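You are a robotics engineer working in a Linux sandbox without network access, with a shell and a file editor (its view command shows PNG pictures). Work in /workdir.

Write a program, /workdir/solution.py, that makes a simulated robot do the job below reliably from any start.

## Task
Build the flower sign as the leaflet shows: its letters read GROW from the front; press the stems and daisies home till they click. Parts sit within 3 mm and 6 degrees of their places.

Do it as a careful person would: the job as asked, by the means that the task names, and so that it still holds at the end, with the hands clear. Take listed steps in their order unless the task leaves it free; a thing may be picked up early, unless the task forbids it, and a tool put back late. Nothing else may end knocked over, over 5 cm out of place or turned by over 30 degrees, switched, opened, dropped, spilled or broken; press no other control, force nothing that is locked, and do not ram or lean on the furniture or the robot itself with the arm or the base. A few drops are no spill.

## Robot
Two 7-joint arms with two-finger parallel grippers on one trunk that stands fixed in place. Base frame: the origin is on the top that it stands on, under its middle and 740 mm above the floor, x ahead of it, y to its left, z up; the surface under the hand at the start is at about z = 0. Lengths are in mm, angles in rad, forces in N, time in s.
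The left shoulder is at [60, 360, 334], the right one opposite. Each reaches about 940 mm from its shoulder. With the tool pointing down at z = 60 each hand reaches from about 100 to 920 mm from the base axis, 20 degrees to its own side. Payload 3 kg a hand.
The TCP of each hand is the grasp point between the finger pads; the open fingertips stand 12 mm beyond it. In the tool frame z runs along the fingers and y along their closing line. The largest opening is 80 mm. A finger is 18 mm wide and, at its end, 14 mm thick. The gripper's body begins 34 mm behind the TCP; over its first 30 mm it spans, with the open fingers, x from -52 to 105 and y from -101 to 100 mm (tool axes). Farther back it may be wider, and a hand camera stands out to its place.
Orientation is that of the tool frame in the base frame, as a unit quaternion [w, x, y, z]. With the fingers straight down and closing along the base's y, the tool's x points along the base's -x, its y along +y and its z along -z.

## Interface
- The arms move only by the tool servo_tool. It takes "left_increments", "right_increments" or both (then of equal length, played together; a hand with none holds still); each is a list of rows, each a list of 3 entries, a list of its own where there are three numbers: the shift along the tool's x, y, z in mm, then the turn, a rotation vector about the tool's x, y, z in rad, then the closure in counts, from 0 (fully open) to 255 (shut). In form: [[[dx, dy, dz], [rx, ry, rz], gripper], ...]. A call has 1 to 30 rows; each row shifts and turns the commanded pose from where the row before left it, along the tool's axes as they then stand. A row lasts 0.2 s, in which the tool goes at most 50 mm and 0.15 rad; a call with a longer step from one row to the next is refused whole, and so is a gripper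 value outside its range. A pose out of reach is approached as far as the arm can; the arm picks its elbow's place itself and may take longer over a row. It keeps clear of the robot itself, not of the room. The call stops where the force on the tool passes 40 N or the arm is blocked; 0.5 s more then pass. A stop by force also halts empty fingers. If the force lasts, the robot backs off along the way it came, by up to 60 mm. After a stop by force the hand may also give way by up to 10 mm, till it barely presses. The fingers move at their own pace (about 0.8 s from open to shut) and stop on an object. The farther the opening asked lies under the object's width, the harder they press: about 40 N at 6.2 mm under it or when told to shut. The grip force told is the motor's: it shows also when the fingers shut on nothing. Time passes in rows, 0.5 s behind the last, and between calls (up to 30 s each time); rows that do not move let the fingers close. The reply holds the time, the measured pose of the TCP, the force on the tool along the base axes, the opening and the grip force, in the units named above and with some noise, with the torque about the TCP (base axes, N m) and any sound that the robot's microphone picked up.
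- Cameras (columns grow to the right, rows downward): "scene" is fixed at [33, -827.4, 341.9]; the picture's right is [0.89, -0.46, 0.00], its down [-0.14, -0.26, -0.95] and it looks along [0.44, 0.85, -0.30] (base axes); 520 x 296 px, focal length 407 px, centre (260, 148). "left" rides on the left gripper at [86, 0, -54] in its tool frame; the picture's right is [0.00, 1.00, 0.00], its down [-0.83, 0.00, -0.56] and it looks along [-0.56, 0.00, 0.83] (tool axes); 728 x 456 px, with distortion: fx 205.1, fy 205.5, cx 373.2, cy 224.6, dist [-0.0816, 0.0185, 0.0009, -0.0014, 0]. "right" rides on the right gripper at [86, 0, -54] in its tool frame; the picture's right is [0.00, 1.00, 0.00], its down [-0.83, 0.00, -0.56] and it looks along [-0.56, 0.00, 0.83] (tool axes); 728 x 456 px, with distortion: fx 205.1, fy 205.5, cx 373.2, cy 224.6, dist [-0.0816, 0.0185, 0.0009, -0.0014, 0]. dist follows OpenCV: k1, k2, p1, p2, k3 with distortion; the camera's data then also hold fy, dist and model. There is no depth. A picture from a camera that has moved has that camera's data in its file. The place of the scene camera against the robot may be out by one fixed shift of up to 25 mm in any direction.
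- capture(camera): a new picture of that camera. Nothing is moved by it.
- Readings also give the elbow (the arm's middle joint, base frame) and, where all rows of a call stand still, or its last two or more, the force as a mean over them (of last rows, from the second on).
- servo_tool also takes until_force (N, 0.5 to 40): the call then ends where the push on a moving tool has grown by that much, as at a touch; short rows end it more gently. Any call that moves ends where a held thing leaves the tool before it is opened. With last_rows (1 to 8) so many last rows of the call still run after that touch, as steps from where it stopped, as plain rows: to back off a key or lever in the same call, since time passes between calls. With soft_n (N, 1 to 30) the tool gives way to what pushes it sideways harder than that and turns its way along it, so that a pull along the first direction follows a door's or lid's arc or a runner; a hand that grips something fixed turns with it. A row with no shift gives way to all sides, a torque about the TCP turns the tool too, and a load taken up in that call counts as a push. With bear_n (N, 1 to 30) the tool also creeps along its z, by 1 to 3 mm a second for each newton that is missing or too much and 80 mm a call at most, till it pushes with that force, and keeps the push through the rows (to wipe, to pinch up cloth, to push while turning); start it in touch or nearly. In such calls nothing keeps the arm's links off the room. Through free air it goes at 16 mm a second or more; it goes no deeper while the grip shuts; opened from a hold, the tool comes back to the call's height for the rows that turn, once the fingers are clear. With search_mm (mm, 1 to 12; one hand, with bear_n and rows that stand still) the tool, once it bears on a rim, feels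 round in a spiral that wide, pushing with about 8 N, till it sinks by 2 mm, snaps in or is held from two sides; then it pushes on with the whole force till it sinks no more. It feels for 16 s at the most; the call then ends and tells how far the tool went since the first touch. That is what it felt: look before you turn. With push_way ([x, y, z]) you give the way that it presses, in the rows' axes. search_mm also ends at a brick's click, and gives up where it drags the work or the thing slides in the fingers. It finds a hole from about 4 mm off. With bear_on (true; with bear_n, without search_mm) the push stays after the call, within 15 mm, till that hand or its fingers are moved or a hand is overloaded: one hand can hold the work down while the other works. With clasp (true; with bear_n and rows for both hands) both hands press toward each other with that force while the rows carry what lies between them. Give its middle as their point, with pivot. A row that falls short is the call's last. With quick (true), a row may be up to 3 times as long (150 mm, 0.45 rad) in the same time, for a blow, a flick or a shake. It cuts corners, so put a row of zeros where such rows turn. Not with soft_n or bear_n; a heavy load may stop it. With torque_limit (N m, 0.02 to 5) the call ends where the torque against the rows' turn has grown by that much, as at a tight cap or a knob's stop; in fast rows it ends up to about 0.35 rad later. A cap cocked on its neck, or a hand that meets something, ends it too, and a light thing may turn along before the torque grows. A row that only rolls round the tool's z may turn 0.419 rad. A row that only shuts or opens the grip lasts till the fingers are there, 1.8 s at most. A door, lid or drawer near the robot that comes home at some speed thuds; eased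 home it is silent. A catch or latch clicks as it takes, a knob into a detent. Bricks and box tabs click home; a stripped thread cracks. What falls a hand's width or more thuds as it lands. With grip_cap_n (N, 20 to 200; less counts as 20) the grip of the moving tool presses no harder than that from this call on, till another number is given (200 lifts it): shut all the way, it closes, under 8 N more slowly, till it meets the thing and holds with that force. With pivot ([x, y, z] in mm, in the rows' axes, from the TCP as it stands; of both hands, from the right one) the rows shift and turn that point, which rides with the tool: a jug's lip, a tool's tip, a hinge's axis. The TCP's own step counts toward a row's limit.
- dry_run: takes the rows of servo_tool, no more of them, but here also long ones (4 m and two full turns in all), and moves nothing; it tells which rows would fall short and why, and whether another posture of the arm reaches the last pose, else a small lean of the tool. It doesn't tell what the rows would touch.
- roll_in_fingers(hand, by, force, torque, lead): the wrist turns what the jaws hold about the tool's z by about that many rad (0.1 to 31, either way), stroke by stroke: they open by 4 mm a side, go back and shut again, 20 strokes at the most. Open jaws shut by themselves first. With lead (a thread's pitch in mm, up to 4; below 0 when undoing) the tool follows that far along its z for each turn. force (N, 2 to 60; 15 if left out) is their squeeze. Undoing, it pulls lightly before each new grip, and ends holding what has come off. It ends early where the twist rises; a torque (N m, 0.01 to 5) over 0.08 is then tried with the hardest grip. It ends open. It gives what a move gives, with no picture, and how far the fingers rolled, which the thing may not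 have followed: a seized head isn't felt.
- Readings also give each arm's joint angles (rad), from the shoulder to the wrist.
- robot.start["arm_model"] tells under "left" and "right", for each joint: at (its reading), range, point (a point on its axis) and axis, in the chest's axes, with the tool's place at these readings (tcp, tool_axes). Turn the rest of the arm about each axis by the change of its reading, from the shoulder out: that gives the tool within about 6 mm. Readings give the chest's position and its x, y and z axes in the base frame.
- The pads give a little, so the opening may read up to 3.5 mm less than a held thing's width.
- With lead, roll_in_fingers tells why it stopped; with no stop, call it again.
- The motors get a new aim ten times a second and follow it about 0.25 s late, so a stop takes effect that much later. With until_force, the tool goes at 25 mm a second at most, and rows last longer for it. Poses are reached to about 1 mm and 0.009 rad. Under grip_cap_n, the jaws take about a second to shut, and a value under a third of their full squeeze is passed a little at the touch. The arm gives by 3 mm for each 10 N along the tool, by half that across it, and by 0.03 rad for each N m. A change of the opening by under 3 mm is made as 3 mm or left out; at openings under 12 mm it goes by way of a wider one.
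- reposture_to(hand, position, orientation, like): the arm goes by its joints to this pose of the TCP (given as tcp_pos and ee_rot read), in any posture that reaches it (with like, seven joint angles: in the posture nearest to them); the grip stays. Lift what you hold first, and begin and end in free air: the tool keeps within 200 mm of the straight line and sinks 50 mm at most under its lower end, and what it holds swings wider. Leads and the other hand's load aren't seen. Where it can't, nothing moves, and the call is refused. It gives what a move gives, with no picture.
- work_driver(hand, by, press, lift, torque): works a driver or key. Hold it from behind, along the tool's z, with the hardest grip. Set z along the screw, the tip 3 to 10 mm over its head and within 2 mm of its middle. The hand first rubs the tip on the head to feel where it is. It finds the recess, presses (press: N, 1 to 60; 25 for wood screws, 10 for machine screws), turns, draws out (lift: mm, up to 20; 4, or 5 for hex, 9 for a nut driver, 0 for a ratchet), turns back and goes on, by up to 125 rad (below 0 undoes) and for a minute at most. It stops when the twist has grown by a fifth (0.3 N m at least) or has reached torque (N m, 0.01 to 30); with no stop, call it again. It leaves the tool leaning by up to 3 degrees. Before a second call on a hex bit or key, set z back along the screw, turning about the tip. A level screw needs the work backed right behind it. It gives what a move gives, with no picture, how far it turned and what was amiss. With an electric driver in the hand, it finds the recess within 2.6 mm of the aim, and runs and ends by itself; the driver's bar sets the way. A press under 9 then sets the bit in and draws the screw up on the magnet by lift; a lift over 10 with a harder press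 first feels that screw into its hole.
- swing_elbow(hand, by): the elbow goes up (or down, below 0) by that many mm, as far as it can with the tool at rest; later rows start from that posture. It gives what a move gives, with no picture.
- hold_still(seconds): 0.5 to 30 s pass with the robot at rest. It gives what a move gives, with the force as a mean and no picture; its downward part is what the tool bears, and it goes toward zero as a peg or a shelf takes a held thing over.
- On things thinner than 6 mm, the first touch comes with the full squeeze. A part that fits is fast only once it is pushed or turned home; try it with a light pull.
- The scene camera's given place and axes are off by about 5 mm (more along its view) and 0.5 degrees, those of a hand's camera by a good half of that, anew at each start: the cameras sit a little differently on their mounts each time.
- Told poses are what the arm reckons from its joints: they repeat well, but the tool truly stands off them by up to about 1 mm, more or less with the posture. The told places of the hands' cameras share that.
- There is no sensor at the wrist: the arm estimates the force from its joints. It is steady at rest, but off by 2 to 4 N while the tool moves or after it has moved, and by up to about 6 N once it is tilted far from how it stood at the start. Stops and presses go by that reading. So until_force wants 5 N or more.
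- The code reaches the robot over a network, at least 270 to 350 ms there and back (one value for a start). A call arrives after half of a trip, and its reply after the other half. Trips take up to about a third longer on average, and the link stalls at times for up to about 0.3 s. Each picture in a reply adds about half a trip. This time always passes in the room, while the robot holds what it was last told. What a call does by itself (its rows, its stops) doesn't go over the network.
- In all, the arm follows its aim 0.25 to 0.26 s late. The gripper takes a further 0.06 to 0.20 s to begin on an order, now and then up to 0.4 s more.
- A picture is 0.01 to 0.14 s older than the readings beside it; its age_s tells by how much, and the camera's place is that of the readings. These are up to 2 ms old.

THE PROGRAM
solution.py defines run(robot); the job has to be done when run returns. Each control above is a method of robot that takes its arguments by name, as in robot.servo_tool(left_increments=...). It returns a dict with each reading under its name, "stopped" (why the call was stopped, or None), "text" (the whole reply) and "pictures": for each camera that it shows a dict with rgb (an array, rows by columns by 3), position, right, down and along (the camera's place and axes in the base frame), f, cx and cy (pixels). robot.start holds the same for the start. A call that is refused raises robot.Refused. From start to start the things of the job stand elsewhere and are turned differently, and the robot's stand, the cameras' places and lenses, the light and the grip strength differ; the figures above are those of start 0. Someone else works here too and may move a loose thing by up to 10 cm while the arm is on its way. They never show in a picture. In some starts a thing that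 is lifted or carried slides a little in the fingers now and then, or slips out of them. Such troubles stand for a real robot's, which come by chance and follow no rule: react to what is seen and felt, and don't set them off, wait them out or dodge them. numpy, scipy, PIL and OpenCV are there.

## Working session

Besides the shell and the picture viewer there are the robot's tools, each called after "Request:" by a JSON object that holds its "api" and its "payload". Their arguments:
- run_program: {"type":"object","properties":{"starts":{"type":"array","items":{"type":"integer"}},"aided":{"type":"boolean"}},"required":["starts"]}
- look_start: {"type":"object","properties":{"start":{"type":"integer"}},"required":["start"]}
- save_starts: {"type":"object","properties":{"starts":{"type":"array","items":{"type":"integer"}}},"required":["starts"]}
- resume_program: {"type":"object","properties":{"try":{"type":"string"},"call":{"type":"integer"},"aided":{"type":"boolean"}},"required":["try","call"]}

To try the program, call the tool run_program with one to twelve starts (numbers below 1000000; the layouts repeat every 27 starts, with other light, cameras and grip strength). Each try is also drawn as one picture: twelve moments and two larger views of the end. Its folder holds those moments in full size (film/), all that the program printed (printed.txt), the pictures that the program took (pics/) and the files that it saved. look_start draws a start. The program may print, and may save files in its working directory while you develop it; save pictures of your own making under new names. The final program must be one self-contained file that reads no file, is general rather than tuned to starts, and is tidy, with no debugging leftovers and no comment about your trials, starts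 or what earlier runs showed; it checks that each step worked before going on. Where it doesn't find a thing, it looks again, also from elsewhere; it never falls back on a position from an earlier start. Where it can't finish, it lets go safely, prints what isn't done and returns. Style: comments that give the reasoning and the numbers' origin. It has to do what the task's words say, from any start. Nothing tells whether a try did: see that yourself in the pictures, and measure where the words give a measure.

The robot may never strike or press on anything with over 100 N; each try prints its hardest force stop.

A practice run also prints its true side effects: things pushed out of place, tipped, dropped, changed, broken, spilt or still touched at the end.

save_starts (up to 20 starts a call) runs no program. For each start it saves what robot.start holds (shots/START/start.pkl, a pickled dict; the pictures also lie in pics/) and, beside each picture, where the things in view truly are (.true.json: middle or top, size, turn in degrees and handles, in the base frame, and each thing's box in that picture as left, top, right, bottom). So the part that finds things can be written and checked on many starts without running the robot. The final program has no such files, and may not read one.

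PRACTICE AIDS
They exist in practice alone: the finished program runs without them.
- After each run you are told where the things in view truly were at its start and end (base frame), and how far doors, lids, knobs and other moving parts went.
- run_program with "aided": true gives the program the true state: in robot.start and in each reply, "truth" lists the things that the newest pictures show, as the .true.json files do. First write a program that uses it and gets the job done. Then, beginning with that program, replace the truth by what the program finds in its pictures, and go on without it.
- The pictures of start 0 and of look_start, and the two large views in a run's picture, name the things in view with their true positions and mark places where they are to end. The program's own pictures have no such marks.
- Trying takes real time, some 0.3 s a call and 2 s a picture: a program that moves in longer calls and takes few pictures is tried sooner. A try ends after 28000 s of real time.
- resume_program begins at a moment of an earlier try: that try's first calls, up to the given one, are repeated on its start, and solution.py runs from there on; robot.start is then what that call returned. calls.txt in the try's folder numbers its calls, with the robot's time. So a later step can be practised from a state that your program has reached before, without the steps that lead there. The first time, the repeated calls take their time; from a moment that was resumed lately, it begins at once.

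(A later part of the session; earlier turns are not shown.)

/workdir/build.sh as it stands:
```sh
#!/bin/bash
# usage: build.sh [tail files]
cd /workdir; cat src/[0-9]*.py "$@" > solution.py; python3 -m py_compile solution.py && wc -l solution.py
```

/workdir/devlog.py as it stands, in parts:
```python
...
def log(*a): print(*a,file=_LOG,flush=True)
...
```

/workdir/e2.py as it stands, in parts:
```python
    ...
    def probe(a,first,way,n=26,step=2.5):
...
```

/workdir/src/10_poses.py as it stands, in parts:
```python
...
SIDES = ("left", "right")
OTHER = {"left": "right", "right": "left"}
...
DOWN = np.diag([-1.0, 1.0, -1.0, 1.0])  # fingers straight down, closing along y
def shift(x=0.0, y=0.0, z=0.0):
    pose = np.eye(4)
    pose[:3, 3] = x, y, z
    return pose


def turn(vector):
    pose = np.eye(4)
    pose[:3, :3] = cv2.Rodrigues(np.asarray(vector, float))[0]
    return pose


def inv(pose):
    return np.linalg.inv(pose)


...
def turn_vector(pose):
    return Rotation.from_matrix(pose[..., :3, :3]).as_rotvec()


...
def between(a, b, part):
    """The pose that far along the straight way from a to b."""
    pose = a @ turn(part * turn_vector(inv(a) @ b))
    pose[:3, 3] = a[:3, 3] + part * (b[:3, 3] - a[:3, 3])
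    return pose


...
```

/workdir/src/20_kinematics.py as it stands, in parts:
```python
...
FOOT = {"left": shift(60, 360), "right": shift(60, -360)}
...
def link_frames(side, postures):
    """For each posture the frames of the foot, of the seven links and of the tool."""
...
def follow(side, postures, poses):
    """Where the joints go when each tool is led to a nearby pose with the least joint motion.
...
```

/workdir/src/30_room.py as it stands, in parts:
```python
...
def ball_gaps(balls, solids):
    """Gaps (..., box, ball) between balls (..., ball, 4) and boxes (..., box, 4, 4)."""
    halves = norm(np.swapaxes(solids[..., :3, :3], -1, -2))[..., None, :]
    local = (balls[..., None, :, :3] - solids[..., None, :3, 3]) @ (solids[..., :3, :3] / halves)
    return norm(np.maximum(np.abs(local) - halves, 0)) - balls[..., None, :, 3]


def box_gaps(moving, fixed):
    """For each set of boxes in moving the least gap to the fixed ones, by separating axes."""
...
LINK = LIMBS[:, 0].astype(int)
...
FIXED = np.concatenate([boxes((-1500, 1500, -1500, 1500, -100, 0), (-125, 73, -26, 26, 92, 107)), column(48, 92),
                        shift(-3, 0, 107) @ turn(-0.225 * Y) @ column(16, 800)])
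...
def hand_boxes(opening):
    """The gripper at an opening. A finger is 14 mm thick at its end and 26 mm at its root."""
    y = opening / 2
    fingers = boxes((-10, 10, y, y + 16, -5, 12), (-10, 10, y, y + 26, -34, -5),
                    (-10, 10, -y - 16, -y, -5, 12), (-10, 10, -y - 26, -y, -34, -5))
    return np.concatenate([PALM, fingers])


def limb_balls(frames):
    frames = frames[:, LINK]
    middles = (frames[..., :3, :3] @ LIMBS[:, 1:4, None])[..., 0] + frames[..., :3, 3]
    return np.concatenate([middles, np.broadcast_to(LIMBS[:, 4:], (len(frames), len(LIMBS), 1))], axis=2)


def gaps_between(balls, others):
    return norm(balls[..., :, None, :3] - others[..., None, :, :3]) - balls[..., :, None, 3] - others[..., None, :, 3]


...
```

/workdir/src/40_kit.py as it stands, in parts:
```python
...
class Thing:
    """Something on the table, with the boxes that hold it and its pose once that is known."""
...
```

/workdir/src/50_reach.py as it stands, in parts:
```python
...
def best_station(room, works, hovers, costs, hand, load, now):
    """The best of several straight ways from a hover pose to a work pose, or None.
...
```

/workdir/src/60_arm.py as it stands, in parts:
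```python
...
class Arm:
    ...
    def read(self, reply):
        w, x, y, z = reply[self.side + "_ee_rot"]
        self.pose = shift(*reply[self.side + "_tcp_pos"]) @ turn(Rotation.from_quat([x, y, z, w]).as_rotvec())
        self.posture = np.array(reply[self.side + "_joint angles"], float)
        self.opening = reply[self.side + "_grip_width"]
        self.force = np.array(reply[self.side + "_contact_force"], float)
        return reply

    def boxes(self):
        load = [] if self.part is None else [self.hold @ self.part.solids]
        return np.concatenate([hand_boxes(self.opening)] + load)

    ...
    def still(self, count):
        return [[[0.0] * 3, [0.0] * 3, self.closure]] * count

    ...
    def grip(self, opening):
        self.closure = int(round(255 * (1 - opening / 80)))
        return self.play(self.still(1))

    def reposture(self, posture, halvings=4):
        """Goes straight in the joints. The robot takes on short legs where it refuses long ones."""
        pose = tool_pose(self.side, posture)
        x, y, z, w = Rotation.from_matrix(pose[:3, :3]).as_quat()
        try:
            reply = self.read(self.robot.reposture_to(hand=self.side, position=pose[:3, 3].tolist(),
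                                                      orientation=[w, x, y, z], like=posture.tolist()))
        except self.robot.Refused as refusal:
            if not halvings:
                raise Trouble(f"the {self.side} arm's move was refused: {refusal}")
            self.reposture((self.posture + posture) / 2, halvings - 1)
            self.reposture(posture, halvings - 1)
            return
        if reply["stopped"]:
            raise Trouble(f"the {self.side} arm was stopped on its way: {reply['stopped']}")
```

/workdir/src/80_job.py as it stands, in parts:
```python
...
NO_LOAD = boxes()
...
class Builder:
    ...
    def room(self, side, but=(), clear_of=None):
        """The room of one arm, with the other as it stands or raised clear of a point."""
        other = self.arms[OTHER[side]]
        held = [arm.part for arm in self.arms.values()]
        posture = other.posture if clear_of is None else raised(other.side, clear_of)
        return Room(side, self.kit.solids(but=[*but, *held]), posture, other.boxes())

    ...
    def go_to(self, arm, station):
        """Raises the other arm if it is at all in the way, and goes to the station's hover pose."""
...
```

```bash
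cd /workdir; for s in 34 35 39 42 44 46 48 49 50 51 52 53; do echo "## $s"; grep -hE "EVENT|TROUBLE|plan None|ABORT|NOT SEEN|^real|leav|left the" runs/020_start$s/log.txt | cut -c1-170; done; grep -h "^LEFT" runs/020_*/log.txt | awk '{print}' | grep -v "\[0 0\]" | cut -c1-80 | head -60 | paste - - 
```

```text
## 34
TROUBLE R out of reach
TROUBLE R out of reach
TROUBLE R out of reach
TROUBLE pot for the short stem no clear way for the left arm
TROUBLE pot for the short stem no clear way for the left arm
TROUBLE pot for the short stem no clear way for the left arm
TROUBLE white daisy the left arm's move was refused: it found no way there; nothing moved
TROUBLE white daisy the left arm's move was refused: it found no way there; nothing moved
TROUBLE white daisy the left arm's move was refused: it found no way there; nothing moved
real 508.8090662956238 cpu 12.339413745
## 35
EVENT moved letter holder [42.15 85.59  0.  ] dyaw 0.0 tilt 0
TROUBLE O out of reach
ABORT
## 39
TROUBLE G the left arm's move was refused: it found no way there; nothing moved
TROUBLE G the left arm's move was refused: it found no way there; nothing moved
TROUBLE G the left arm's move was refused: it found no way there; nothing moved
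EVENT moved short stem [-13.75  38.33 -30.  ] dyaw 0.0 tilt 90
EVENT moved pot for the short stem [-4.75 -2.67  4.  ] dyaw 0.0 tilt 34
EVENT moved pot for the short stem [-8. -3. -3.] dyaw 0.0 tilt 75
EVENT moved purple daisy [ -53.75  -81.67 -102.5 ] dyaw 0.0 tilt 180
real 688.7738885879517 cpu 10.252706786
## 42
EVENT moved white daisy [ 0.   0.  19.5] dyaw 0.0 tilt 56
TROUBLE G the left arm's move was refused: it found no way there; nothing moved
ABORT
## 44
EVENT moved white daisy [ 0.   0.  11.5] dyaw 0.0 tilt 34
TROUBLE O the right arm's move was refused: it found no way there; nothing moved
TROUBLE O the right arm's move was refused: it found no way there; nothing moved
TROUBLE O the right arm's move was refused: it found no way there; nothing moved
TROUBLE G the right arm's move was refused: it found no way there; nothing moved
plan None
plan None
EVENT lost purple daisy {'name': 'daisy head', 'centre': [75.0, -128.0, 9.0], 'size': [46.0, 46.0, 17.0], 'yaw': 74.0, 'tilt': 0, 'foot_top_z': [0.0, 17.0]}
TROUBLE purple daisy lost
real 425.4477288722992 cpu 7.760388246
## 46
EVENT moved short stem [-65.84 -66.24 -58.  ] dyaw 0.0 tilt 90
EVENT slid pot for the long stem [-2.12 -1.4  -3.09] [-0.37  0.37  3.97] 7
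EVENT slid pot for the long stem [-0.3 -0.8  0.9] [ 1.17 -0.39 -0.11] 7
TROUBLE white daisy no clear way for the right arm
TROUBLE white daisy no clear way for the right arm
TROUBLE white daisy no clear way for the right arm
EVENT moved short stem [-4. -6.  0.] dyaw 0.0 tilt 90
EVENT moved purple daisy [-110.84  -13.24 -102.5 ] dyaw 0.0 tilt 0
real 627.4138236045837 cpu 11.753698315
## 48
  #210 294.2 servo {'left_increments': 6} [604.8 313.2 102.2] F [ 0.7  0.6 -1. ] w 0.0 21.0 q [ 0.08  0.36 -0.03  2.31  1.9   0.5   0.68]  {'stopped': 'stopped in row 4 (
EVENT lost pot for the short stem {'name': 'little pot', 'centre': [611.0, 311.0, 14.0], 'size': [35.0, 33.0, 28.0], 'yaw': -81.0, 'tilt': 0, 'foot_top_z': [0.0, 28.0]}
TROUBLE pot for the short stem lost
real 551.8481509685516 cpu 6.2396614
## 49
TROUBLE G no clear way for the left arm
TROUBLE G no clear way for the left arm
TROUBLE G no clear way for the left arm
TROUBLE R no clear way for the left arm
TROUBLE R no clear way for the left arm
TROUBLE R no clear way for the left arm
EVENT moved letter holder [ 5.51 94.77  0.  ] dyaw 0.0 tilt 0
EVENT slid pot for the short stem [ 0.08 -2.34 -0.9 ] [ 1.02 -0.09  2.29] 5
EVENT slid pot for the short stem [ 0.5  -0.09  0.9 ] [ 0.7  -0.5  -0.57] 5
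TROUBLE white daisy the left arm's move was refused: it found no way there; nothing moved
ABORT
## 50
plan None
real 523.49072265625 cpu 7.631879418
## 51
TROUBLE pot for the long stem out of reach
TROUBLE pot for the long stem out of reach
TROUBLE pot for the long stem out of reach
real 536.5142743587494 cpu 6.964204737
## 52
TROUBLE G out of reach
ABORT
## 53
plan None
real 579.1432459354401 cpu 7.848582857
LEFT short stem 14.2 of 15 at [1.5 0. ] None	LEFT short stem 14.1 of 15 at [0.5 1.4] None
LEFT short stem 14.1 of 15 at [-1.2  0.9] None	LEFT short stem 14.9 of 15 at [-1.2 -0.9] None
LEFT short stem 14.6 of 15 at [ 0.5 -1.4] None	LEFT short stem 14.6 of 15 at [3. 0.] None
LEFT short stem 14.3 of 15 at [2.3 1.9] None	LEFT short stem 14.3 of 15 at [0.5 3. ] None
LEFT short stem 14.3 of 15 at [-1.5  2.6] None	LEFT short stem 14.2 of 15 at [-2.8  1. ] None
LEFT short stem 14.1 of 15 at [-2.8 -1. ] None	LEFT short stem 13.8 of 15 at [-1.5 -2.6] None
LEFT short stem 13.5 of 15 at [ 0.5 -3. ] None	LEFT short stem 13.6 of 15 at [ 2.3 -1.9] None
LEFT R 10.8 of 11 at [1.5 0. ] None	LEFT R 9.8 of 11 at [0.5 1.4] None
LEFT R 0.3 of 11 at [-1.2  0.9] None	LEFT short stem 14.6 of 15 at [1.5 0. ] None
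LEFT short stem 14.3 of 15 at [0.5 1.4] None	LEFT short stem 14.3 of 15 at [-1.2  0.9] None
LEFT short stem 13.9 of 15 at [-1.2 -0.9] None	LEFT short stem 13.0 of 15 at [ 0.5 -1.4] None
LEFT short stem 12.6 of 15 at [3. 0.] None	LEFT short stem 12.0 of 15 at [2.3 1.9] None
LEFT short stem 11.4 of 15 at [0.5 3. ] None	LEFT W -0.2 of 11 at [1.5 0. ] None
LEFT R 9.6 of 11 at [1.5 0. ] None	LEFT R 10.8 of 11 at [0.5 1.4] None
LEFT R 10.6 of 11 at [-1.2  0.9] None	LEFT R -0.6 of 11 at [-1.2 -0.9] None
LEFT short stem 1.4 of 15 at [1.5 0. ] None	LEFT short stem 14.4 of 15 at [1.5 0. ] None
LEFT short stem 0.4 of 15 at [0.5 1.4] None	LEFT O 0.1 of 11 at [1.5 0. ] None
```

```bash
cd /workdir; cat > sl.sh <<'E'
#!/bin/bash
# sl.sh log from_pattern nlines
grep -A${3:-40} -m1 -- "$2" $1 | sed -E "s/\{'(left|right)_increments': ([0-9]+)/\1 \2/; s/\{'hand': '(left|right)'\}/\1/; s/ q \[[^]]*\]//; s/\"(left|right) joints allow[^]]*\],? ?//; s/ +/ /g; s/'until_force': /uf/; s/\{\}//" | cut -c1-${4:-200}
E
./sl.sh runs/020_start44/log.txt "===== purple" 22 170; ./sl.sh runs/020_start48/log.txt "===== pot for the short" 16 330;  ./sl.sh runs/020_start39/log.txt "===== short stem" 28 150
```

```text
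===== purple daisy real 403
plan ('left', 0, np.float64(0.45))
 #186 263.1 servo left 1} [ 246.1 -229.4 154.6] F [ 3. 1.1 -0.1] w 58.1 0.0 
 #187 265.9 repos right [ 170.7 -60.8 1024.4] F [ 2.7 -2.1 -1.8] w 30.4 0.0 dq 0.10 
 #188 267.7 repos left [ 127.1 -179.2 178.1] F [ 3.1 -0.3 0.1] w 58.1 0.1 dq 0.07 
 #189 269.1 repos left [ 127.2 -179.9 108.1] F [2.7 1.2 0.1] w 58.1 0.1 dq 0.04 
 #190 pic036 left
 #191 dry l {'every row is in reach': ''}
 #192 271.4 servo left 2} [ 126.9 -180.4 41.1] F [3.9 1.3 0.9] w 58.1 0.1 
 #193 273.4 servo left 3, uf10} [ 126.8 -179.4 14.1] F [ 1.6 2.5 -1. ] w 58.1 0.2 
 #194 274.9 servo left 1} [ 126.8 -179.5 14.3] F [ 1.6 2.5 -0.9] w 0.0 15.4 
 #195 pic037 left
 #196 277.4 servo left 5} [ 126.5 -178.9 107.5] F [ 2.6 1. -0.4] w 0.0 15.7 
 #197 pic038 left
HELD purple daisy [-51.52 51.42 -92.7 ] yaw 74.0 tilt 0 believed yaw 74.2
EVENT lost purple daisy {'name': 'daisy head', 'centre': [75.0, -128.0, 9.0], 'size': [46.0, 46.0, 17.0], 'yaw': 74.0, 'tilt': 0, 'foot_top_z': [0.0, 17.0]}
 #198 279.4 servo left 1} [ 126.5 -179.1 107.3] F [ 2.5 1. -0.2] w 39.9 0.2 
TROUBLE purple daisy lost
real 425.4477288722992 cpu 7.760388246
===== pot for the short stem real 446
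plan ('left', 45, np.float64(0.79))
 #202 284.5 servo left 1} [462.1 157.8 207.9] F [-1.5 -1.1 -0.8] w 56.3 0.1 
 #203 286.6 repos left [605.7 313.5 146.5] F [ 1.1 -1.5 0. ] w 56.3 0.0 dq 0.01 
 #204 pic048 left
 #205 dry l {'every row is in reach': ''}
 #206 288.9 servo left 3} [606.4 312.9 53.6] F [ 0.4 -0.4 0.7] w 56.3 0.0 
 #207 290.8 servo left 3, uf10} [605. 313. 27.3] F [-0.1 -1.3 1.5] w 56.3 0.1 
 #208 292.1 servo left 1} [605.4 312.9 27.5] F [-0.2 -2. 0.6] w 33.6 32.9 
 #209 pic049 left
 #210 294.2 servo left 6} [604.8 313.2 102.2] F [ 0.7 0.6 -1. ] w 0.0 21.0 {'stopped': 'stopped in row 4 (left hand): the held thing left the tool; the commanded pose is now the measured one', }
 #211 pic050 left
HELD pot for the short stem [ 2.82 0.92 -74.7 ] yaw -81.0 tilt 0 believed yaw -86.8
EVENT lost pot for the short stem {'name': 'little pot', 'centre': [611.0, 311.0, 14.0], 'size': [35.0, 33.0, 28.0], 'yaw': -81.0, 'tilt': 0, 'foot_top_z': [0.0, 28.0]}
 #212 296.2 servo left 1} [605.1 313.1 102.4] F [ 0.5 0.9 -0.8] w 40.0 0.1 
TROUBLE pot for the short stem lost
===== white daisy real 461
===== short stem real 324
plan ('right', 0, np.float64(0.08))
 #151 219.4 servo right 1} [290.1 427.1 162.2] F [-0.5 -0.4 -0.1] w 30.1 0.0 
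 #152 220.7 repos right [289.9 426.8 231.9] F [-0.6 0. -1.7] w 30.1 0.0 dq 0.00 
 #153 224.5 repos right [357.8 -10.2 161.1] F [-2. 1.3 -0.3] w 30.1 0.2 dq 0.03 
 #154 pic030 right
 #155 dry r {'every row is in reach': ''}
 #156 226.6 servo right 2} [358.2 -9.3 110.7] F [0.5 0.8 0.1] w 30.1 0.0 
 #157 228.4 servo right 3, uf10} [358.1 -9.7 85.9] F [0.7 0. 1.1] w 30.1 0.0 
 #158 229.8 servo right 1} [358.1 -9.7 86.1] F [ 0.6 -0.1 1.3] w 7.0 43.4 
 #159 pic031 right
 #160 232.2 servo right 5} [358.1 -10.7 160.9] F [-1. -0.5 0.9] w 7.0 43.3 
 #161 pic032 right
HELD short stem [-0.59 0.8 0.2 ] yaw -85.0 tilt 0 believed yaw -86.2
 #162 234.9 repos right [261.2 76.9 141.2] F [-1.8 -0.6 1.5] w 7.0 43.1 dq 0.02 
 #163 pic033 right
HELD short stem [-0.65 0.12 -0.1 ] yaw -79.0 tilt 0 believed yaw -80.1
 #164 dry r {'every row is in reach': ''}
 #165 236.8 servo right 1} [259.7 78.5 119.9] F [-0.3 1.1 2.1] w 7.0 42.5 
 #166 pic034 right
HELD short stem [-0.2 0.55 0.2 ] yaw -79.0 tilt 0 believed yaw -80.1
 #167 238.4 servo right 1} [260.8 77.3 110.1] F [-0.5 0.5 0.3] w 7.0 42.9 
 #168 239.9 servo right 6, uf13} [260.2 77.9 105.1] F [-1. -0.9 0.2] w 7.0 43.2 {'stopped': "stopped in row 3 (right hand): the force on the tool chan
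LEFT short stem 14.0 of 15 at [0 0] None
 #169 241.8 servo right 1} [259.6 78.8 109.9] F [-0.9 -0.4 0. ] w 7.0 43.4 
 #170 242.8 servo right 1} [261.6 77.4 110.2] F [-0.4 -0.3 -0.4] w 7.0 43.0 
 #171 244.6 servo right 6, uf13} [261. 77.9 105.3] F [-0.7 -0.2 0.5] w 7.0 42.7 {'stopped': "stopped in row 5 (right hand): the force on the tool chan
LEFT short stem 14.2 of 15 at [1.5 0. ] None
 #172 245.6 servo right 1} [261.4 77.5 109.7] F [-0.5 0.4 0.2] w 7.0 43.2 
```

```bash
cd /workdir; f(){ grep -B$3 -m1 -- "$2" runs/020_start$1/log.txt | sed -E "s/\{'(left|right)_increments': ([0-9]+)/\1 \2/; s/\{'hand': '(left|right)'\}/\1/; s/\"(left|right) joints allow[^]]*\],? ?//; s/ F \[[^]]*\]//; s/ +/ /g; s/reposture_to//; s/it found no way there; nothing moved//" | cut -c1-420; echo; }; f 34 "TROUBLE R" 4; f 35 "TROUBLE O" 4; f 51 "TROUBLE pot" 4; f 52 "TROUBLE G" 4; f 34 "TROUBLE white" 12; f 39 "TROUBLE G" 12;  f 42 "TROUBLE G" 12; f 44 "TROUBLE O" 10; f 49 "TROUBLE white" 10
```

```text
 #77 120.8 repos left [621.3 548.5 714.2] w 40.6 0.0 q [-0.42 -0.21 -0.1 1.75 -1.95 -0.21 -2.11] dq 0.01 
 #78 123.6 repos left [235.3 444.1 133. ] w 40.6 0.1 q [-1.23 -0.05 0.4 2.83 -2.69 -0.49 -2.44] dq 0.11 
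 #79 pic018 left
 #80 dry l {'left hand would fall short': "row 3, 4 (row 3: the arm would meet the robot's body; short by 10.0 mm and 0.0 rad; another posture of the arm reaches the last pose)"}
TROUBLE R out of reach

 #59 91.9 repos left [ 117.6 -173.5 214.6] w 17.7 36.7 q [ 0.95 0.15 0.47 2.23 0.19 0.81 -1.81] dq 0.03 
 #60 pic015 left
HELD O [ 0.6 0.51 -0.8 ] yaw 3.0 tilt 2 believed yaw 2.7
 #61 dry l {'left hand would fall short': "row 9 (row 9: the arm would meet the robot's body; short by 9.0 mm and 0.0 rad; another posture of the arm reaches the last pose)"}
TROUBLE O out of reach

 #157 219.4 repos right [396.9 174.4 199.9] w 57.1 0.0 q [ 1.09 0.4 -0.09 1.87 0.04 0.88 0.17] dq 0.01 
 #158 221.7 repos right [182.6 336.7 181.2] w 57.1 0.1 q [1.13 0.75 0.13 1.43 0.74 1.22 1.06] dq 0.03 
 #159 pic042 right
 #160 dry r {'right hand would fall short': "row 10, 11 (row 10: the arm would meet the robot's body; short by 9.0 mm and 0.0 rad; another posture of the arm reaches the last pose)"}
TROUBLE pot for the long stem out of reach

 #35 64.0 repos left [242.9 348.9 140.2] w 17.7 43.5 q [ 0.7 -0.14 -0.2 2.91 2.64 -0.48 -0.85] dq 0.02 
 #36 pic009 left
HELD G [ 0.3 -0.8 -0. ] yaw -104.0 tilt 2 believed yaw -104.0
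 #37 dry l {'left hand would fall short': "row 2, 3, 4 (row 2: the arm would meet the robot's body; short by 4.0 mm and 0.0 rad; another posture of the arm reaches the last pose)"}
TROUBLE G out of reach

TROUBLE pot for the short stem no clear way for the left arm
===== white daisy real 438
plan ('left', -15, np.float64(1.31))
 #196 291.1 servo left 1} [241.5 -16.8 207.4] w 58.8 0.0 q [ 1.37 0.19 -0.07 2.18 -0.38 1.48 -0.39] {}
 #197  left REFUSED 
 #198 293.3 repos left [ 155.8 -153.5 111. ] w 58.8 0.0 q [ 1.42 0.4 -0.04 2.11 0.07 0.91 -0.77] dq 0.00 
 #199  left REFUSED 
 #200 295.1 repos left [ 138.7 -212.9 82.3] w 58.8 0.1 q [ 1.44 0.5 -0.02 2.08 0.29 0.62 -0.95] dq 0.01 
 #201  left REFUSED 
 #202  left REFUSED 
 #203 297.0 repos left [ 137.8 -225.2 76.2] w 58.8 0.0 q [ 1.46 0.53 -0.04 2.07 0.36 0.55 -1.01] dq 0.02 
 #204  left REFUSED 
TROUBLE white daisy the left arm's move was refused: 

 #21 42.5 repos left [444.4 137.3 877.9] w 40.0 0.0 q [ 1.06 -0.38 -0.3 1.28 -0.26 1.39 0.38] dq 0.04 
 #22 44.6 repos left [571.5 482.9 639.7] w 40.0 0.1 q [ 0.66 -0.48 -0.62 1.84 -0.53 1.19 0.77] dq 0.04 
 #23 46.5 repos left [395.5 710.3 352.3] w 40.0 0.0 q [ 0.26 -0.58 -0.94 2.42 -0.81 0.96 1.17] dq 0.06 
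 #24  left REFUSED 
 #25 49.1 repos left [278.7 700.2 226. ] w 40.0 0.1 q [ 0.05 -0.61 -1.08 2.7 -0.92 0.84 1.35] dq 0.05 
 #26  left REFUSED 
 #27 50.8 repos left [232.5 665.5 174.4] w 40.0 0.0 q [-0.05 -0.63 -1.15 2.84 -0.98 0.78 1.44] dq 0.05 
 #28  left REFUSED 
 #29 52.3 repos left [216.1 641.4 152.1] w 40.0 0.0 q [-0.1 -0.63 -1.18 2.91 -1. 0.74 1.48] dq 0.06 
 #30  left REFUSED 
 #31 53.7 repos left [209.7 628.2 142.8] w 40.0 0.0 q [-0.12 -0.63 -1.2 2.95 -1.02 0.72 1.5 ] dq 0.05 
 #32  left REFUSED 
TROUBLE G the left arm's move was refused: 

HELD G [-0.01 0.25 -0.1 ] yaw 115.0 tilt 2 believed yaw 114.9
 #32 56.5 repos left [298.7 554.1 160.3] w 17.6 29.7 q [ 1.56 0.84 -1.83 2.93 0.87 0.78 0.55] dq 0.02 
 #33 61.9 repos left [283.2 802.9 501.6] w 17.6 29.9 q [ 1.29 0.71 -2.52 2.44 -2.13 0.12 0.9 ] dq 0.01 
 #34  left REFUSED 
 #35 63.8 repos left [386.2 599.9 245.6] w 17.6 29.7 q [ 1.51 0.49 -2.25 2.63 -2.27 -0.19 0.76] dq 0.11 
 #36  left REFUSED 
 #37 65.4 repos left [356.3 468.5 170.4] w 17.6 30.3 q [ 1.6 0.41 -2.1 2.73 -2.35 -0.36 0.69] dq 0.10 
 #38  left REFUSED 
 #39 66.8 repos left [321.8 409.9 148.9] w 17.6 30.1 q [ 1.61 0.38 -1.99 2.78 -2.38 -0.46 0.64] dq 0.12 
 #40  left REFUSED 
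 #41 68.2 repos left [301.2 384.9 142.7] w 17.6 29.5 q [ 1.62 0.38 -1.94 2.8 -2.4 -0.52 0.62] dq 0.11 
 #42  left REFUSED 
TROUBLE G the left arm's move was refused: 

 #52 88.6 repos left [ 378.5 379.7 1025.2] w 40.9 0.0 q [-0.04 -0.26 -0.01 0.72 -0.01 1.59 0.01] dq 0.02 
 #53 90.7 repos right [305.6 330.8 606.7] w 39.9 0.0 q [ 0.99 0.36 0.4 1.08 -0.4 1.21 0.03] dq 0.01 
 #54  right REFUSED 
 #55 92.9 repos right [311.4 383.6 342.7] w 39.9 0.1 q [ 0.85 0.68 0.61 1.27 -0.59 1.02 0.03] dq 0.01 
 #56  right REFUSED 
 #57 94.8 repos right [282.8 383.2 226.5] w 39.9 0.1 q [ 0.8 0.82 0.68 1.36 -0.67 0.92 0.02] dq 0.03 
 #58  right REFUSED 
 #59 96.5 repos right [262.6 378.3 176.4] w 39.9 0.0 q [ 0.77 0.89 0.73 1.41 -0.7 0.86 0.02] dq 0.02 
 #60  right REFUSED 
 #61  right REFUSED 
TROUBLE O the right arm's move was refused: 

 #188 280.1 repos left [ 509.3 -219.9 449.9] w 44.1 19.3 q [ 1.11 0.21 -0.23 1.78 1. 0.46 -1.43] dq 0.06 
 #189  left REFUSED 
 #190 282.3 repos left [ 406.3 -367. 340.8] w 44.1 19.5 q [ 1.21 0.59 -0.15 1.39 0.59 0.7 -0.91] dq 0.00 
 #191  left REFUSED 
 #192 284.0 repos left [ 351.7 -408.9 271.3] w 44.1 19.2 q [ 1.28 0.77 -0.15 1.2 0.41 0.82 -0.65] dq 0.03 
 #193  left REFUSED 
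 #194 285.6 repos left [ 324.9 -423.1 234.9] w 44.1 19.1 q [ 1.33 0.87 -0.17 1.11 0.35 0.88 -0.54] dq 0.06 
 #195  left REFUSED 
 #196 287.1 repos left [ 311.9 -428. 216.5] w 44.1 18.9 q [ 1.32 0.91 -0.13 1.06 0.27 0.9 -0.46] dq 0.01 
 #197  left REFUSED 
TROUBLE white daisy the left arm's move was refused: 
```

```bash
cd /workdir; cat src/[0-5]*.py > core.py; cat > t_ref.py <<'E'
from core import *
np.set_printoptions(precision=0,suppress=True,linewidth=200)
def why(side,q,op,tag,dz=0):
    q=np.array([q],float)
    if dz: q=follow(side,q,shift(z=dz)@link_frames(side,q)[:,8])[0]
    fr=link_frames(side,q); B=limb_balls(fr)[0]; H=fr[0,8]@hand_boxes(op)
    O=limb_balls(link_frames(OTHER[side],np.array([0,-.25,0,.7,0,1.6,0])))[0][LINK<=1]
    out=[]
    def add(n,g,a,b): i,j=np.unravel_index(np.argmin(g),g.shape); out.append((g.min(),f'{n} {g.min():.0f} ({a[i]},{b[j]})'))
    idx=np.arange(len(LINK)); L=lambda m:[f'L{LINK[i]}#{i}' for i in idx[m]]; hn=['palm1','palm2','box','cam','stalk','f','f','f','f']
    add('self',gaps_between(B[LINK<=2],B[LINK>=5]),L(LINK<=2),L(LINK>=5))
    add('ownhand',ball_gaps(B[LINK<=4],H),hn,L(LINK<=4))
    add('hand5',ball_gaps(B[LINK==5],H),hn,L(LINK==5))
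    add('other',gaps_between(O,B[LINK>=2]),L(LINK<=1),L(LINK>=2))
    add('otherhand',ball_gaps(O,H),hn,L(LINK<=1))
    add('mast',ball_gaps(B[LINK>=2],FIXED[1:]),range(9),L(LINK>=2))
    g=np.array([[box_gaps(h[None,None],f[None])[0] for f in FIXED[1:]] for h in H]); add('masthand',g,hn,range(9))
    print(tag,fr[0,8,:3,3],' | '.join(s for g,s in sorted(out)[:4]))
if __name__=='__main__':
    why('left',[-1.23,-0.05,0.4,2.83,-2.69,-0.49,-2.44],40,'34 dry',-36)
    why('left',[0.95,0.15,0.47,2.23,0.19,0.81,-1.81],18,'35 dry',-112)
    why('right',[1.13,0.75,0.13,1.43,0.74,1.22,1.06],57,'51 dry',-135)
    why('left',[0.7,-0.14,-0.2,2.91,2.64,-0.48,-0.85],18,'52 dry',-19)
    why('left',[1.47,0.545,-0.05,2.065,0.395,0.515,-1.04],58,'34 rep')
    why('left',[-0.14,-0.63,-1.22,2.99,-1.04,0.70,1.52],40,'39 rep')
    why('left',[1.63,0.38,-1.89,2.82,-2.42,-0.58,0.60],18,'42 rep')
    why('right',[0.755,0.925,0.755,1.435,-0.715,0.83,0.02],40,'44 rep')
    why('left',[1.32,0.95,-0.10,1.01,0.19,0.92,-0.38],44,'49 rep')
E
python3 t_ref.py
```

```text
34 dry [236. 445.  98.] ownhand 37 (palm2,L1#7) | masthand 40 (palm1,0) | hand5 42 (palm2,L5#21) | self 54 (L1#6,L7#33)
35 dry [ 118. -172.  101.] otherhand 40 (palm2,L1#7) | masthand 40 (palm1,0) | hand5 42 (palm2,L5#21) | other 72 (L1#6,L7#33)
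51 dry [178. 336.  48.] otherhand 19 (cam,L1#7) | masthand 40 (palm1,0) | hand5 57 (stalk,L5#21) | other 77 (L1#3,L5#27)
52 dry [241. 350. 120.] ownhand 20 (palm2,L1#7) | self 32 (L1#5,L7#33) | masthand 40 (palm1,0) | hand5 55 (stalk,L5#21)
34 rep [ 142. -228.   68.] masthand 40 (palm1,0) | otherhand 51 (box,L0#0) | hand5 58 (stalk,L5#21) | other 75 (L1#6,L7#31)
39 rep [203. 610. 130.] masthand 40 (palm1,0) | hand5 44 (palm2,L5#21) | self 49 (L2#9,L6#28) | ownhand 105 (palm2,L2#9)
42 rep [278. 362. 140.] ownhand 36 (palm2,L2#9) | self 37 (L2#9,L6#30) | masthand 40 (palm1,0) | hand5 43 (palm2,L5#21)
44 rep [246. 379. 160.] other 21 (L1#3,L5#22) | otherhand 26 (palm2,L1#5) | masthand 40 (palm1,0) | hand5 59 (palm2,L5#21)
49 rep [ 303. -435.  207.] masthand 40 (palm1,0) | hand5 55 (stalk,L5#21) | otherhand 83 (palm2,L1#4) | mast 101 (6,L4#18)
```

```bash
cd /workdir; ls runs/020_start49/film | tail -4; tail -14 runs/020_start49/log.txt | cut -c1-200 | head -6; grep -n "reposture" runs/020_start49/calls.txt | tail -3 | cut -c1-400; python3 - <<'E'
import cv2,numpy as np,glob
ims=[]
for s in (49,42):
    f=cv2.imread(f'/workdir/runs/020_start{s}/film.png'); h=f.shape[0]; print(f.shape); ims.append(f[int(h*0.6):])
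cv2.imwrite('/workdir/v/a.png',np.vstack(ims))
E
```

```text
08_169s.png
09_213s.png
10_250s.png
11_288s.png
  #186 277.0 repos {'hand': 'right'} [ 365.2 -452.3 1024.8] F [-0.9  1.5  0.6] w 56.8 0.1 q [-0.24 -0.24 -0.02  0.68 -0.03  1.62  0.01] dq 0.05 
  #187 278.4 repos {'hand': 'left'} [ 159.  -213.2  129.6] F [ 0.2 -0.1  0.5] w 44.5 20.7 q [ 1.49  0.36 -0.09  2.21  0.53  0.44 -1.27] dq 0.03 
  #188 280.1 repos {'hand': 'left'} [ 509.3 -219.9  449.9] F [ 0.1 -0.7  0. ] w 44.1 19.3 q [ 1.11  0.21 -0.23  1.78  1.    0.46 -1.43] dq 0.06 
  #189 reposture_to {'hand': 'left'} REFUSED it found no way there; nothing moved
  #190 282.3 repos {'hand': 'left'} [ 406.3 -367.   340.8] F [-1.5  0.   2.5] w 44.1 19.5 q [ 1.21  0.59 -0.15  1.39  0.59  0.7  -0.91] dq 0.00 
  #191 reposture_to {'hand': 'left'} REFUSED it found no way there; nothing moved
190:190 284.0 s reposture_to
191:191 285.6 s reposture_to
192:192 287.1 s reposture_to
(1000, 1280, 3)
(1000, 1280, 3)
```

View /workdir/v/a.png

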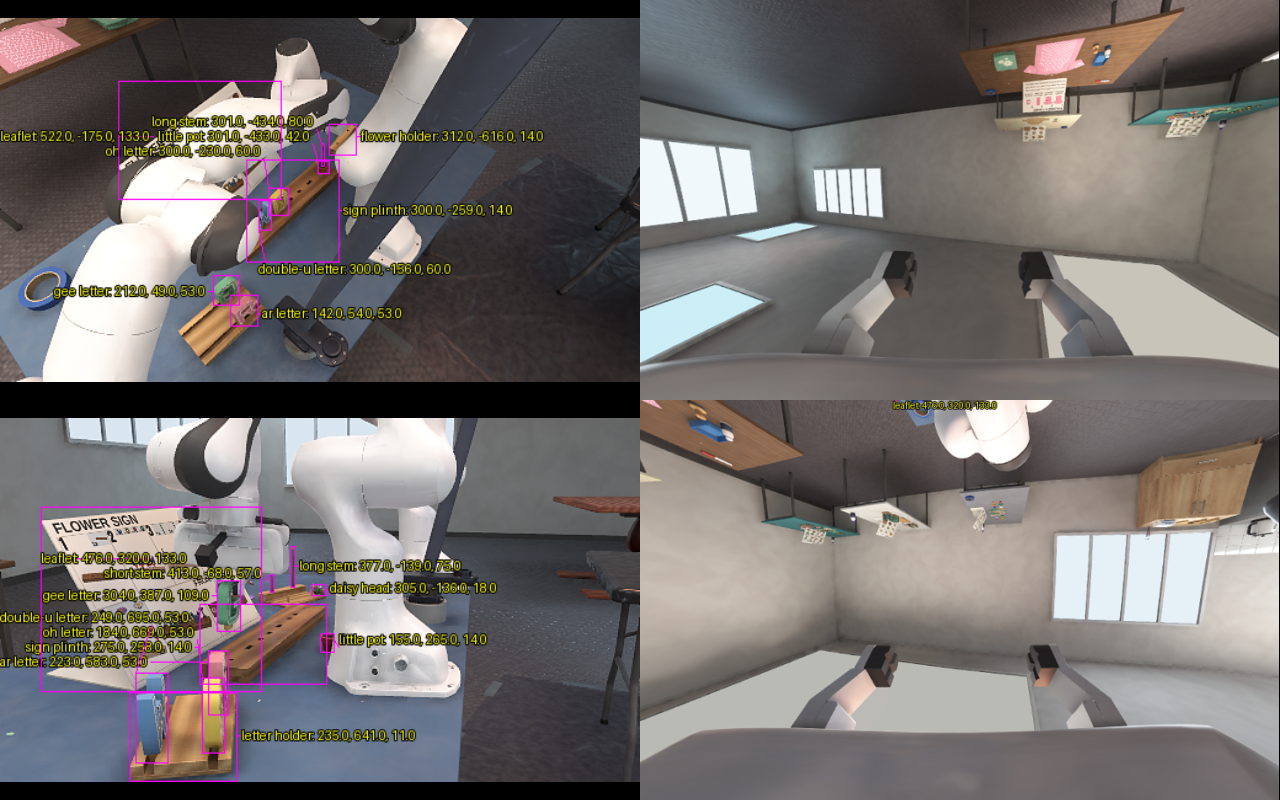

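```bash
cd /workdir; cat > e9.py <<'E'
def run(robot):
    rng=np.random.default_rng(int(abs(robot.start['left_tcp_pos'][0])*10))
    b=Builder(robot); out=[]
    unseen=Thing('unseen',boxes((-1000,1000,-1000,1000,0,250))); unseen.pose=np.eye(4); b.kit.things.append(unseen)
    rows={s:a.rows([shift(z=420-a.pose[2,3])@a.pose]) for s,a in b.arms.items()}
    n=max(map(len,rows.values()))
    reply=robot.servo_tool(**{s+'_increments':r+b.arms[s].still(n-len(r)) for s,r in rows.items()})
    for a in b.arms.values(): a.read(reply)
    t0=time.time()
    while time.time()-t0<200:
        side=SIDES[rng.integers(2)]; arm=b.arms[side]; own=rng.random()<0.5
        base=FOOT[side if own else OTHER[side]][:3,3]; sg=np.sign(base[1])
        az=rng.uniform(-1.7,1.7) if own else -sg*rng.uniform(0.1,1.6)
        way=np.array([np.cos(az),np.sin(az),0]); eye=base+way*(380 if own else 280)+380*Z
        R=turn(rng.uniform(-np.pi,np.pi)*Z)@turn(rng.uniform(-0.2,0.6)*Y)@DOWN
        works=np.array([shift(*eye)@R])
        st=best_station(b.room(side,clear_of=eye),works,works,np.zeros(1),arm.boxes(),NO_LOAD,arm.posture)
        if st is None: continue
        try: b.go_to(arm,st)
        except Trouble as e: log('T',e); continue
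        op=rng.choice([20,58]); arm.grip(op)
        for k in range(12):
            a2=az+rng.uniform(-.4,.4); w=np.array([np.cos(a2),np.sin(a2),0]); z=rng.choice([30,60,100,150,230])
            R2=turn(rng.uniform(-.6,.6)*Z)@turn(rng.uniform(0,.5)*np.cross(Z,w)*own)@R
            p1=shift(*(base+w*(340 if own else 270)+z*Z))@R2; p2=shift(*(base+w*70+z*Z))@R2
            poses=[between(arm.pose,p1,f) for f in np.arange(1,9)/8]+[between(p1,p2,f) for f in np.arange(1,23)/22]
            here=arm.pose; rows=[]
            for p in poses:
                c=inv(here)@p; rows.append([c[:3,3].tolist(),turn_vector(c).tolist(),arm.closure]); here=p
            d=robot.dry_run(**{side+'_increments':rows})
            out.append(dict(side=side,q=arm.posture,oq=b.arms[OTHER[side]].posture,op=arm.opening,own=own,poses=poses,msg=d.get(side+' hand would fall short')))
        pickle.dump(out,open('probe.pkl','wb'))
    log(len(out))
E
./build.sh devlog.py e9.py
```

```text
782 solution.py
```

Request:
{"api": "run_program", "payload": {"starts": [27,28,29,30]}}

```text
start 27: the program ran to its end; ended at 165 s after 194 calls; force stops 0; side effects: none; picture: runs/021_start27/film.png
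truly, at the start (base frame, mm): sign plinth middle [200.0, 52.0, 14.0], turned -94.0 degrees; gee letter middle [383.0, 225.0, 53.0], turned 92.0 degrees; ar letter middle [313.0, 224.0, 53.0], turned -88.0 degrees; oh letter middle [310.0, 319.0, 53.0], turned -88.0 degrees; double-u letter middle [380.0, 318.0, 53.0], turned -88.0 degrees; little pot middle [517.0, -256.0, 14.0], turned 56.0 degrees; little pot middle [390.0, -140.0, 14.0], turned -157.0 degrees; long stem middle [360.0, -305.0, 75.0], turned -90.0 degrees; daisy head middle [317.0, -392.0, 9.0], turned 162.0 degrees; short stem middle [360.0, -225.0, 57.0], turned -90.0 degrees; daisy head middle [237.0, -282.0, 9.0], turned -95.0 degrees; leaflet middle [557.0, 9.0, 133.0], turned -91.0 degrees; flower holder middle [320.0, -265.0, 14.0], turned -90.0 degrees; letter holder middle [347.0, 273.0, 11.0], turned -88.0 degrees; pencil middle [600.0, -500.0, 4.0], turned -50.0 degrees
truly, at the end (base frame, mm): sign plinth middle [200.0, 52.0, 14.0], turned -94.0 degrees; gee letter middle [383.0, 225.0, 53.0], turned 92.0 degrees; ar letter middle [313.0, 224.0, 53.0], turned -88.0 degrees; oh letter middle [310.0, 319.0, 53.0], turned -88.0 degrees; double-u letter middle [380.0, 318.0, 53.0], turned -88.0 degrees; little pot middle [517.0, -256.0, 14.0], turned 56.0 degrees; little pot middle [390.0, -140.0, 14.0], turned -157.0 degrees; long stem middle [360.0, -305.0, 75.0], turned -90.0 degrees; daisy head middle [317.0, -392.0, 9.0], turned 162.0 degrees; short stem middle [360.0, -225.0, 57.0], turned -90.0 degrees; daisy head middle [237.0, -282.0, 9.0], turned -95.0 degrees; flower holder middle [320.0, -265.0, 14.0], turned -90.0 degrees

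start 28: the program ran to its end; ended at 145 s after 191 calls; force stops 0; side effects: none; picture: runs/021_start28/film.png
truly, at the start (base frame, mm): sign plinth middle [298.0, 136.0, 14.0], turned 87.0 degrees; gee letter middle [314.0, 498.0, 53.0], turned 122.0 degrees; ar letter middle [254.0, 462.0, 53.0], turned -58.0 degrees; oh letter middle [204.0, 543.0, 53.0], turned -58.0 degrees; double-u letter middle [265.0, 577.0, 53.0], turned -58.0 degrees; leaflet middle [502.0, 281.0, 133.0], turned -99.0 degrees; letter holder middle [259.0, 521.0, 11.0], turned -58.0 degrees; masking tape middle [600.0, 740.0, 13.0], turned -90.0 degrees; pencil middle [600.0, -400.0, 4.0], turned -50.0 degrees
truly, at the end (base frame, mm): sign plinth middle [298.0, 136.0, 14.0], turned 87.0 degrees; gee letter middle [314.0, 498.0, 53.0], turned 122.0 degrees; ar letter middle [254.0, 462.0, 53.0], turned -58.0 degrees; oh letter middle [204.0, 543.0, 53.0], turned -58.0 degrees; double-u letter middle [265.0, 577.0, 53.0], turned -58.0 degrees; little pot middle [50.0, -78.0, 14.0], turned 154.0 degrees; little pot middle [157.0, 3.0, 14.0], turned 116.0 degrees; long stem middle [350.0, -207.0, 75.0], turned -86.0 degrees; daisy head middle [341.0, -304.0, 9.0], turned 110.0 degrees; short stem middle [344.0, -127.0, 57.0], turned -86.0 degrees; daisy head middle [162.0, -262.0, 9.0], turned 99.0 degrees

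start 29: the program ran to its end; ended at 156 s after 190 calls; force stops 0; side effects: none; picture: runs/021_start29/film.png
truly, at the start (base frame, mm): sign plinth middle [240.0, 70.0, 14.0], turned -90.0 degrees; gee letter middle [458.0, 365.0, 53.0], turned 96.0 degrees; ar letter middle [388.0, 359.0, 53.0], turned -84.0 degrees; oh letter middle [379.0, 454.0, 53.0], turned -84.0 degrees; double-u letter middle [449.0, 457.0, 53.0], turned -84.0 degrees; little pot middle [104.0, 54.0, 14.0], turned 137.0 degrees; little pot middle [343.0, -437.0, 14.0], turned 107.0 degrees; long stem middle [382.0, -282.0, 75.0], turned -80.0 degrees; daisy head middle [349.0, -101.0, 9.0], turned 116.0 degrees; short stem middle [368.0, -204.0, 57.0], turned -80.0 degrees; daisy head middle [154.0, -123.0, 9.0], turned 13.0 degrees; leaflet middle [548.0, 60.0, 133.0], turned -81.0 degrees; flower holder middle [336.0, -250.0, 14.0], turned -80.0 degrees; letter holder middle [418.0, 410.0, 11.0], turned -84.0 degrees; pencil middle [600.0, -500.0, 4.0], turned -50.0 degrees; masking tape middle [600.0, 640.0, 13.0], turned -90.0 degrees
truly, at the end (base frame, mm): sign plinth middle [240.0, 70.0, 14.0], turned -90.0 degrees; gee letter middle [458.0, 365.0, 53.0], turned 96.0 degrees; ar letter middle [388.0, 359.0, 53.0], turned -84.0 degrees; oh letter middle [379.0, 454.0, 53.0], turned -84.0 degrees; double-u letter middle [449.0, 457.0, 53.0], turned -84.0 degrees; little pot middle [104.0, 54.0, 14.0], turned 137.0 degrees; little pot middle [343.0, -437.0, 14.0], turned 107.0 degrees; long stem middle [382.0, -282.0, 75.0], turned -80.0 degrees; daisy head middle [349.0, -101.0, 9.0], turned 116.0 degrees; short stem middle [368.0, -204.0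, 57.0], turned -80.0 degrees; daisy head middle [154.0, -123.0, 9.0], turned 13.0 degrees

start 30: the program ran to its end; ended at 156 s after 183 calls; force stops 0; side effects: none; picture: runs/021_start30/film.png
truly, at the start (base frame, mm): sign plinth middle [209.0, 137.0, 14.0], turned -96.0 degrees; gee letter middle [323.0, 439.0, 53.0], turned 96.0 degrees; ar letter middle [253.0, 433.0, 53.0], turned -84.0 degrees; oh letter middle [243.0, 527.0, 53.0], turned -84.0 degrees; double-u letter middle [313.0, 532.0, 53.0], turned -84.0 degrees; little pot middle [161.0, -139.0, 14.0], turned -3.0 degrees; little pot middle [425.0, -258.0, 14.0], turned 0.0 degrees; long stem middle [360.0, -205.0, 75.0], turned -90.0 degrees; daisy head middle [369.0, -35.0, 9.0], turned 63.0 degrees; short stem middle [360.0, -125.0, 57.0], turned -90.0 degrees; daisy head middle [445.0, -128.0, 9.0], turned -135.0 degrees; leaflet middle [552.0, 293.0, 133.0], turned -93.0 degrees; letter holder middle [283.0, 484.0, 11.0], turned -84.0 degrees; flower holder middle [320.0, -165.0, 14.0], turned -90.0 degrees; masking tape middle [600.0, 740.0, 13.0], turned -90.0 degrees
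truly, at the end (base frame, mm): sign plinth middle [209.0, 137.0, 14.0], turned -96.0 degrees; gee letter middle [323.0, 439.0, 53.0], turned 96.0 degrees; ar letter middle [253.0, 433.0, 53.0], turned -84.0 degrees; oh letter middle [243.0, 527.0, 53.0], turned -84.0 degrees; double-u letter middle [313.0, 532.0, 53.0], turned -84.0 degrees; little pot middle [161.0, -139.0, 14.0], turned -3.0 degrees; little pot middle [425.0, -258.0, 14.0], turned 0.0 degrees; long stem middle [360.0, -205.0, 75.0], turned -90.0 degrees; daisy head middle [369.0, -35.0, 9.0], turned 63.0 degrees; short stem middle [360.0, -125.0, 57.0], turned -90.0 degrees; daisy head middle [445.0, -128.0, 9.0], turned -135.0 degrees; flower holder middle [320.0, -165.0, 14.0], turned -90.0 degrees
```

```bash
cd /workdir; python3 - <<'E'
import pickle,glob,re,collections
D=[d for f in glob.glob('runs/021_*/probe.pkl') for d in pickle.load(open(f,'rb'))]
print(len(D)); print(collections.Counter((d['own'],re.sub(r'[\d.]+','N',re.search(r'\(row \d+: ([^;]*)',d['msg']).group(1))) if d['msg'] else None for d in D))
for d in D[:3]: print(d['msg'])
E
```

```text
588
Counter({(False, "the arm would meet the robot's body"): 217, (False, 'the arm would meet the other arm'): 164, (True, "the arm would meet the robot's body"): 113, (True, 'joint N at its end (N is at the shoulder)'): 70, (True, 'joint N, N at its end (N is at the shoulder)'): 20, (False, 'joint N, N at its end (N is at the shoulder)'): 1, (False, 'the arm is stretched'): 1, (True, 'joint N, N, N at its end (N is at the shoulder)'): 1, (False, 'joint N at its end (N is at the shoulder)'): 1})
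row 21, 22, 23, 24, 25, 26, 27, 28, 29, 30 (row 21: the arm would meet the other arm; short by 7.0 mm and 0.0 rad; no clear posture reaches the last pose from here)
row 23, 24, 25, 26, 27, 28, 29, 30 (row 23: the arm would meet the other arm; short by 6.0 mm and 0.0 rad; no clear posture reaches the last pose from here)
row 22, 23, 24, 25, 26, 27, 28, 29, 30 (row 22: the arm would meet the other arm; short by 3.0 mm and 0.0 rad; no clear posture reaches the last pose from here)
```

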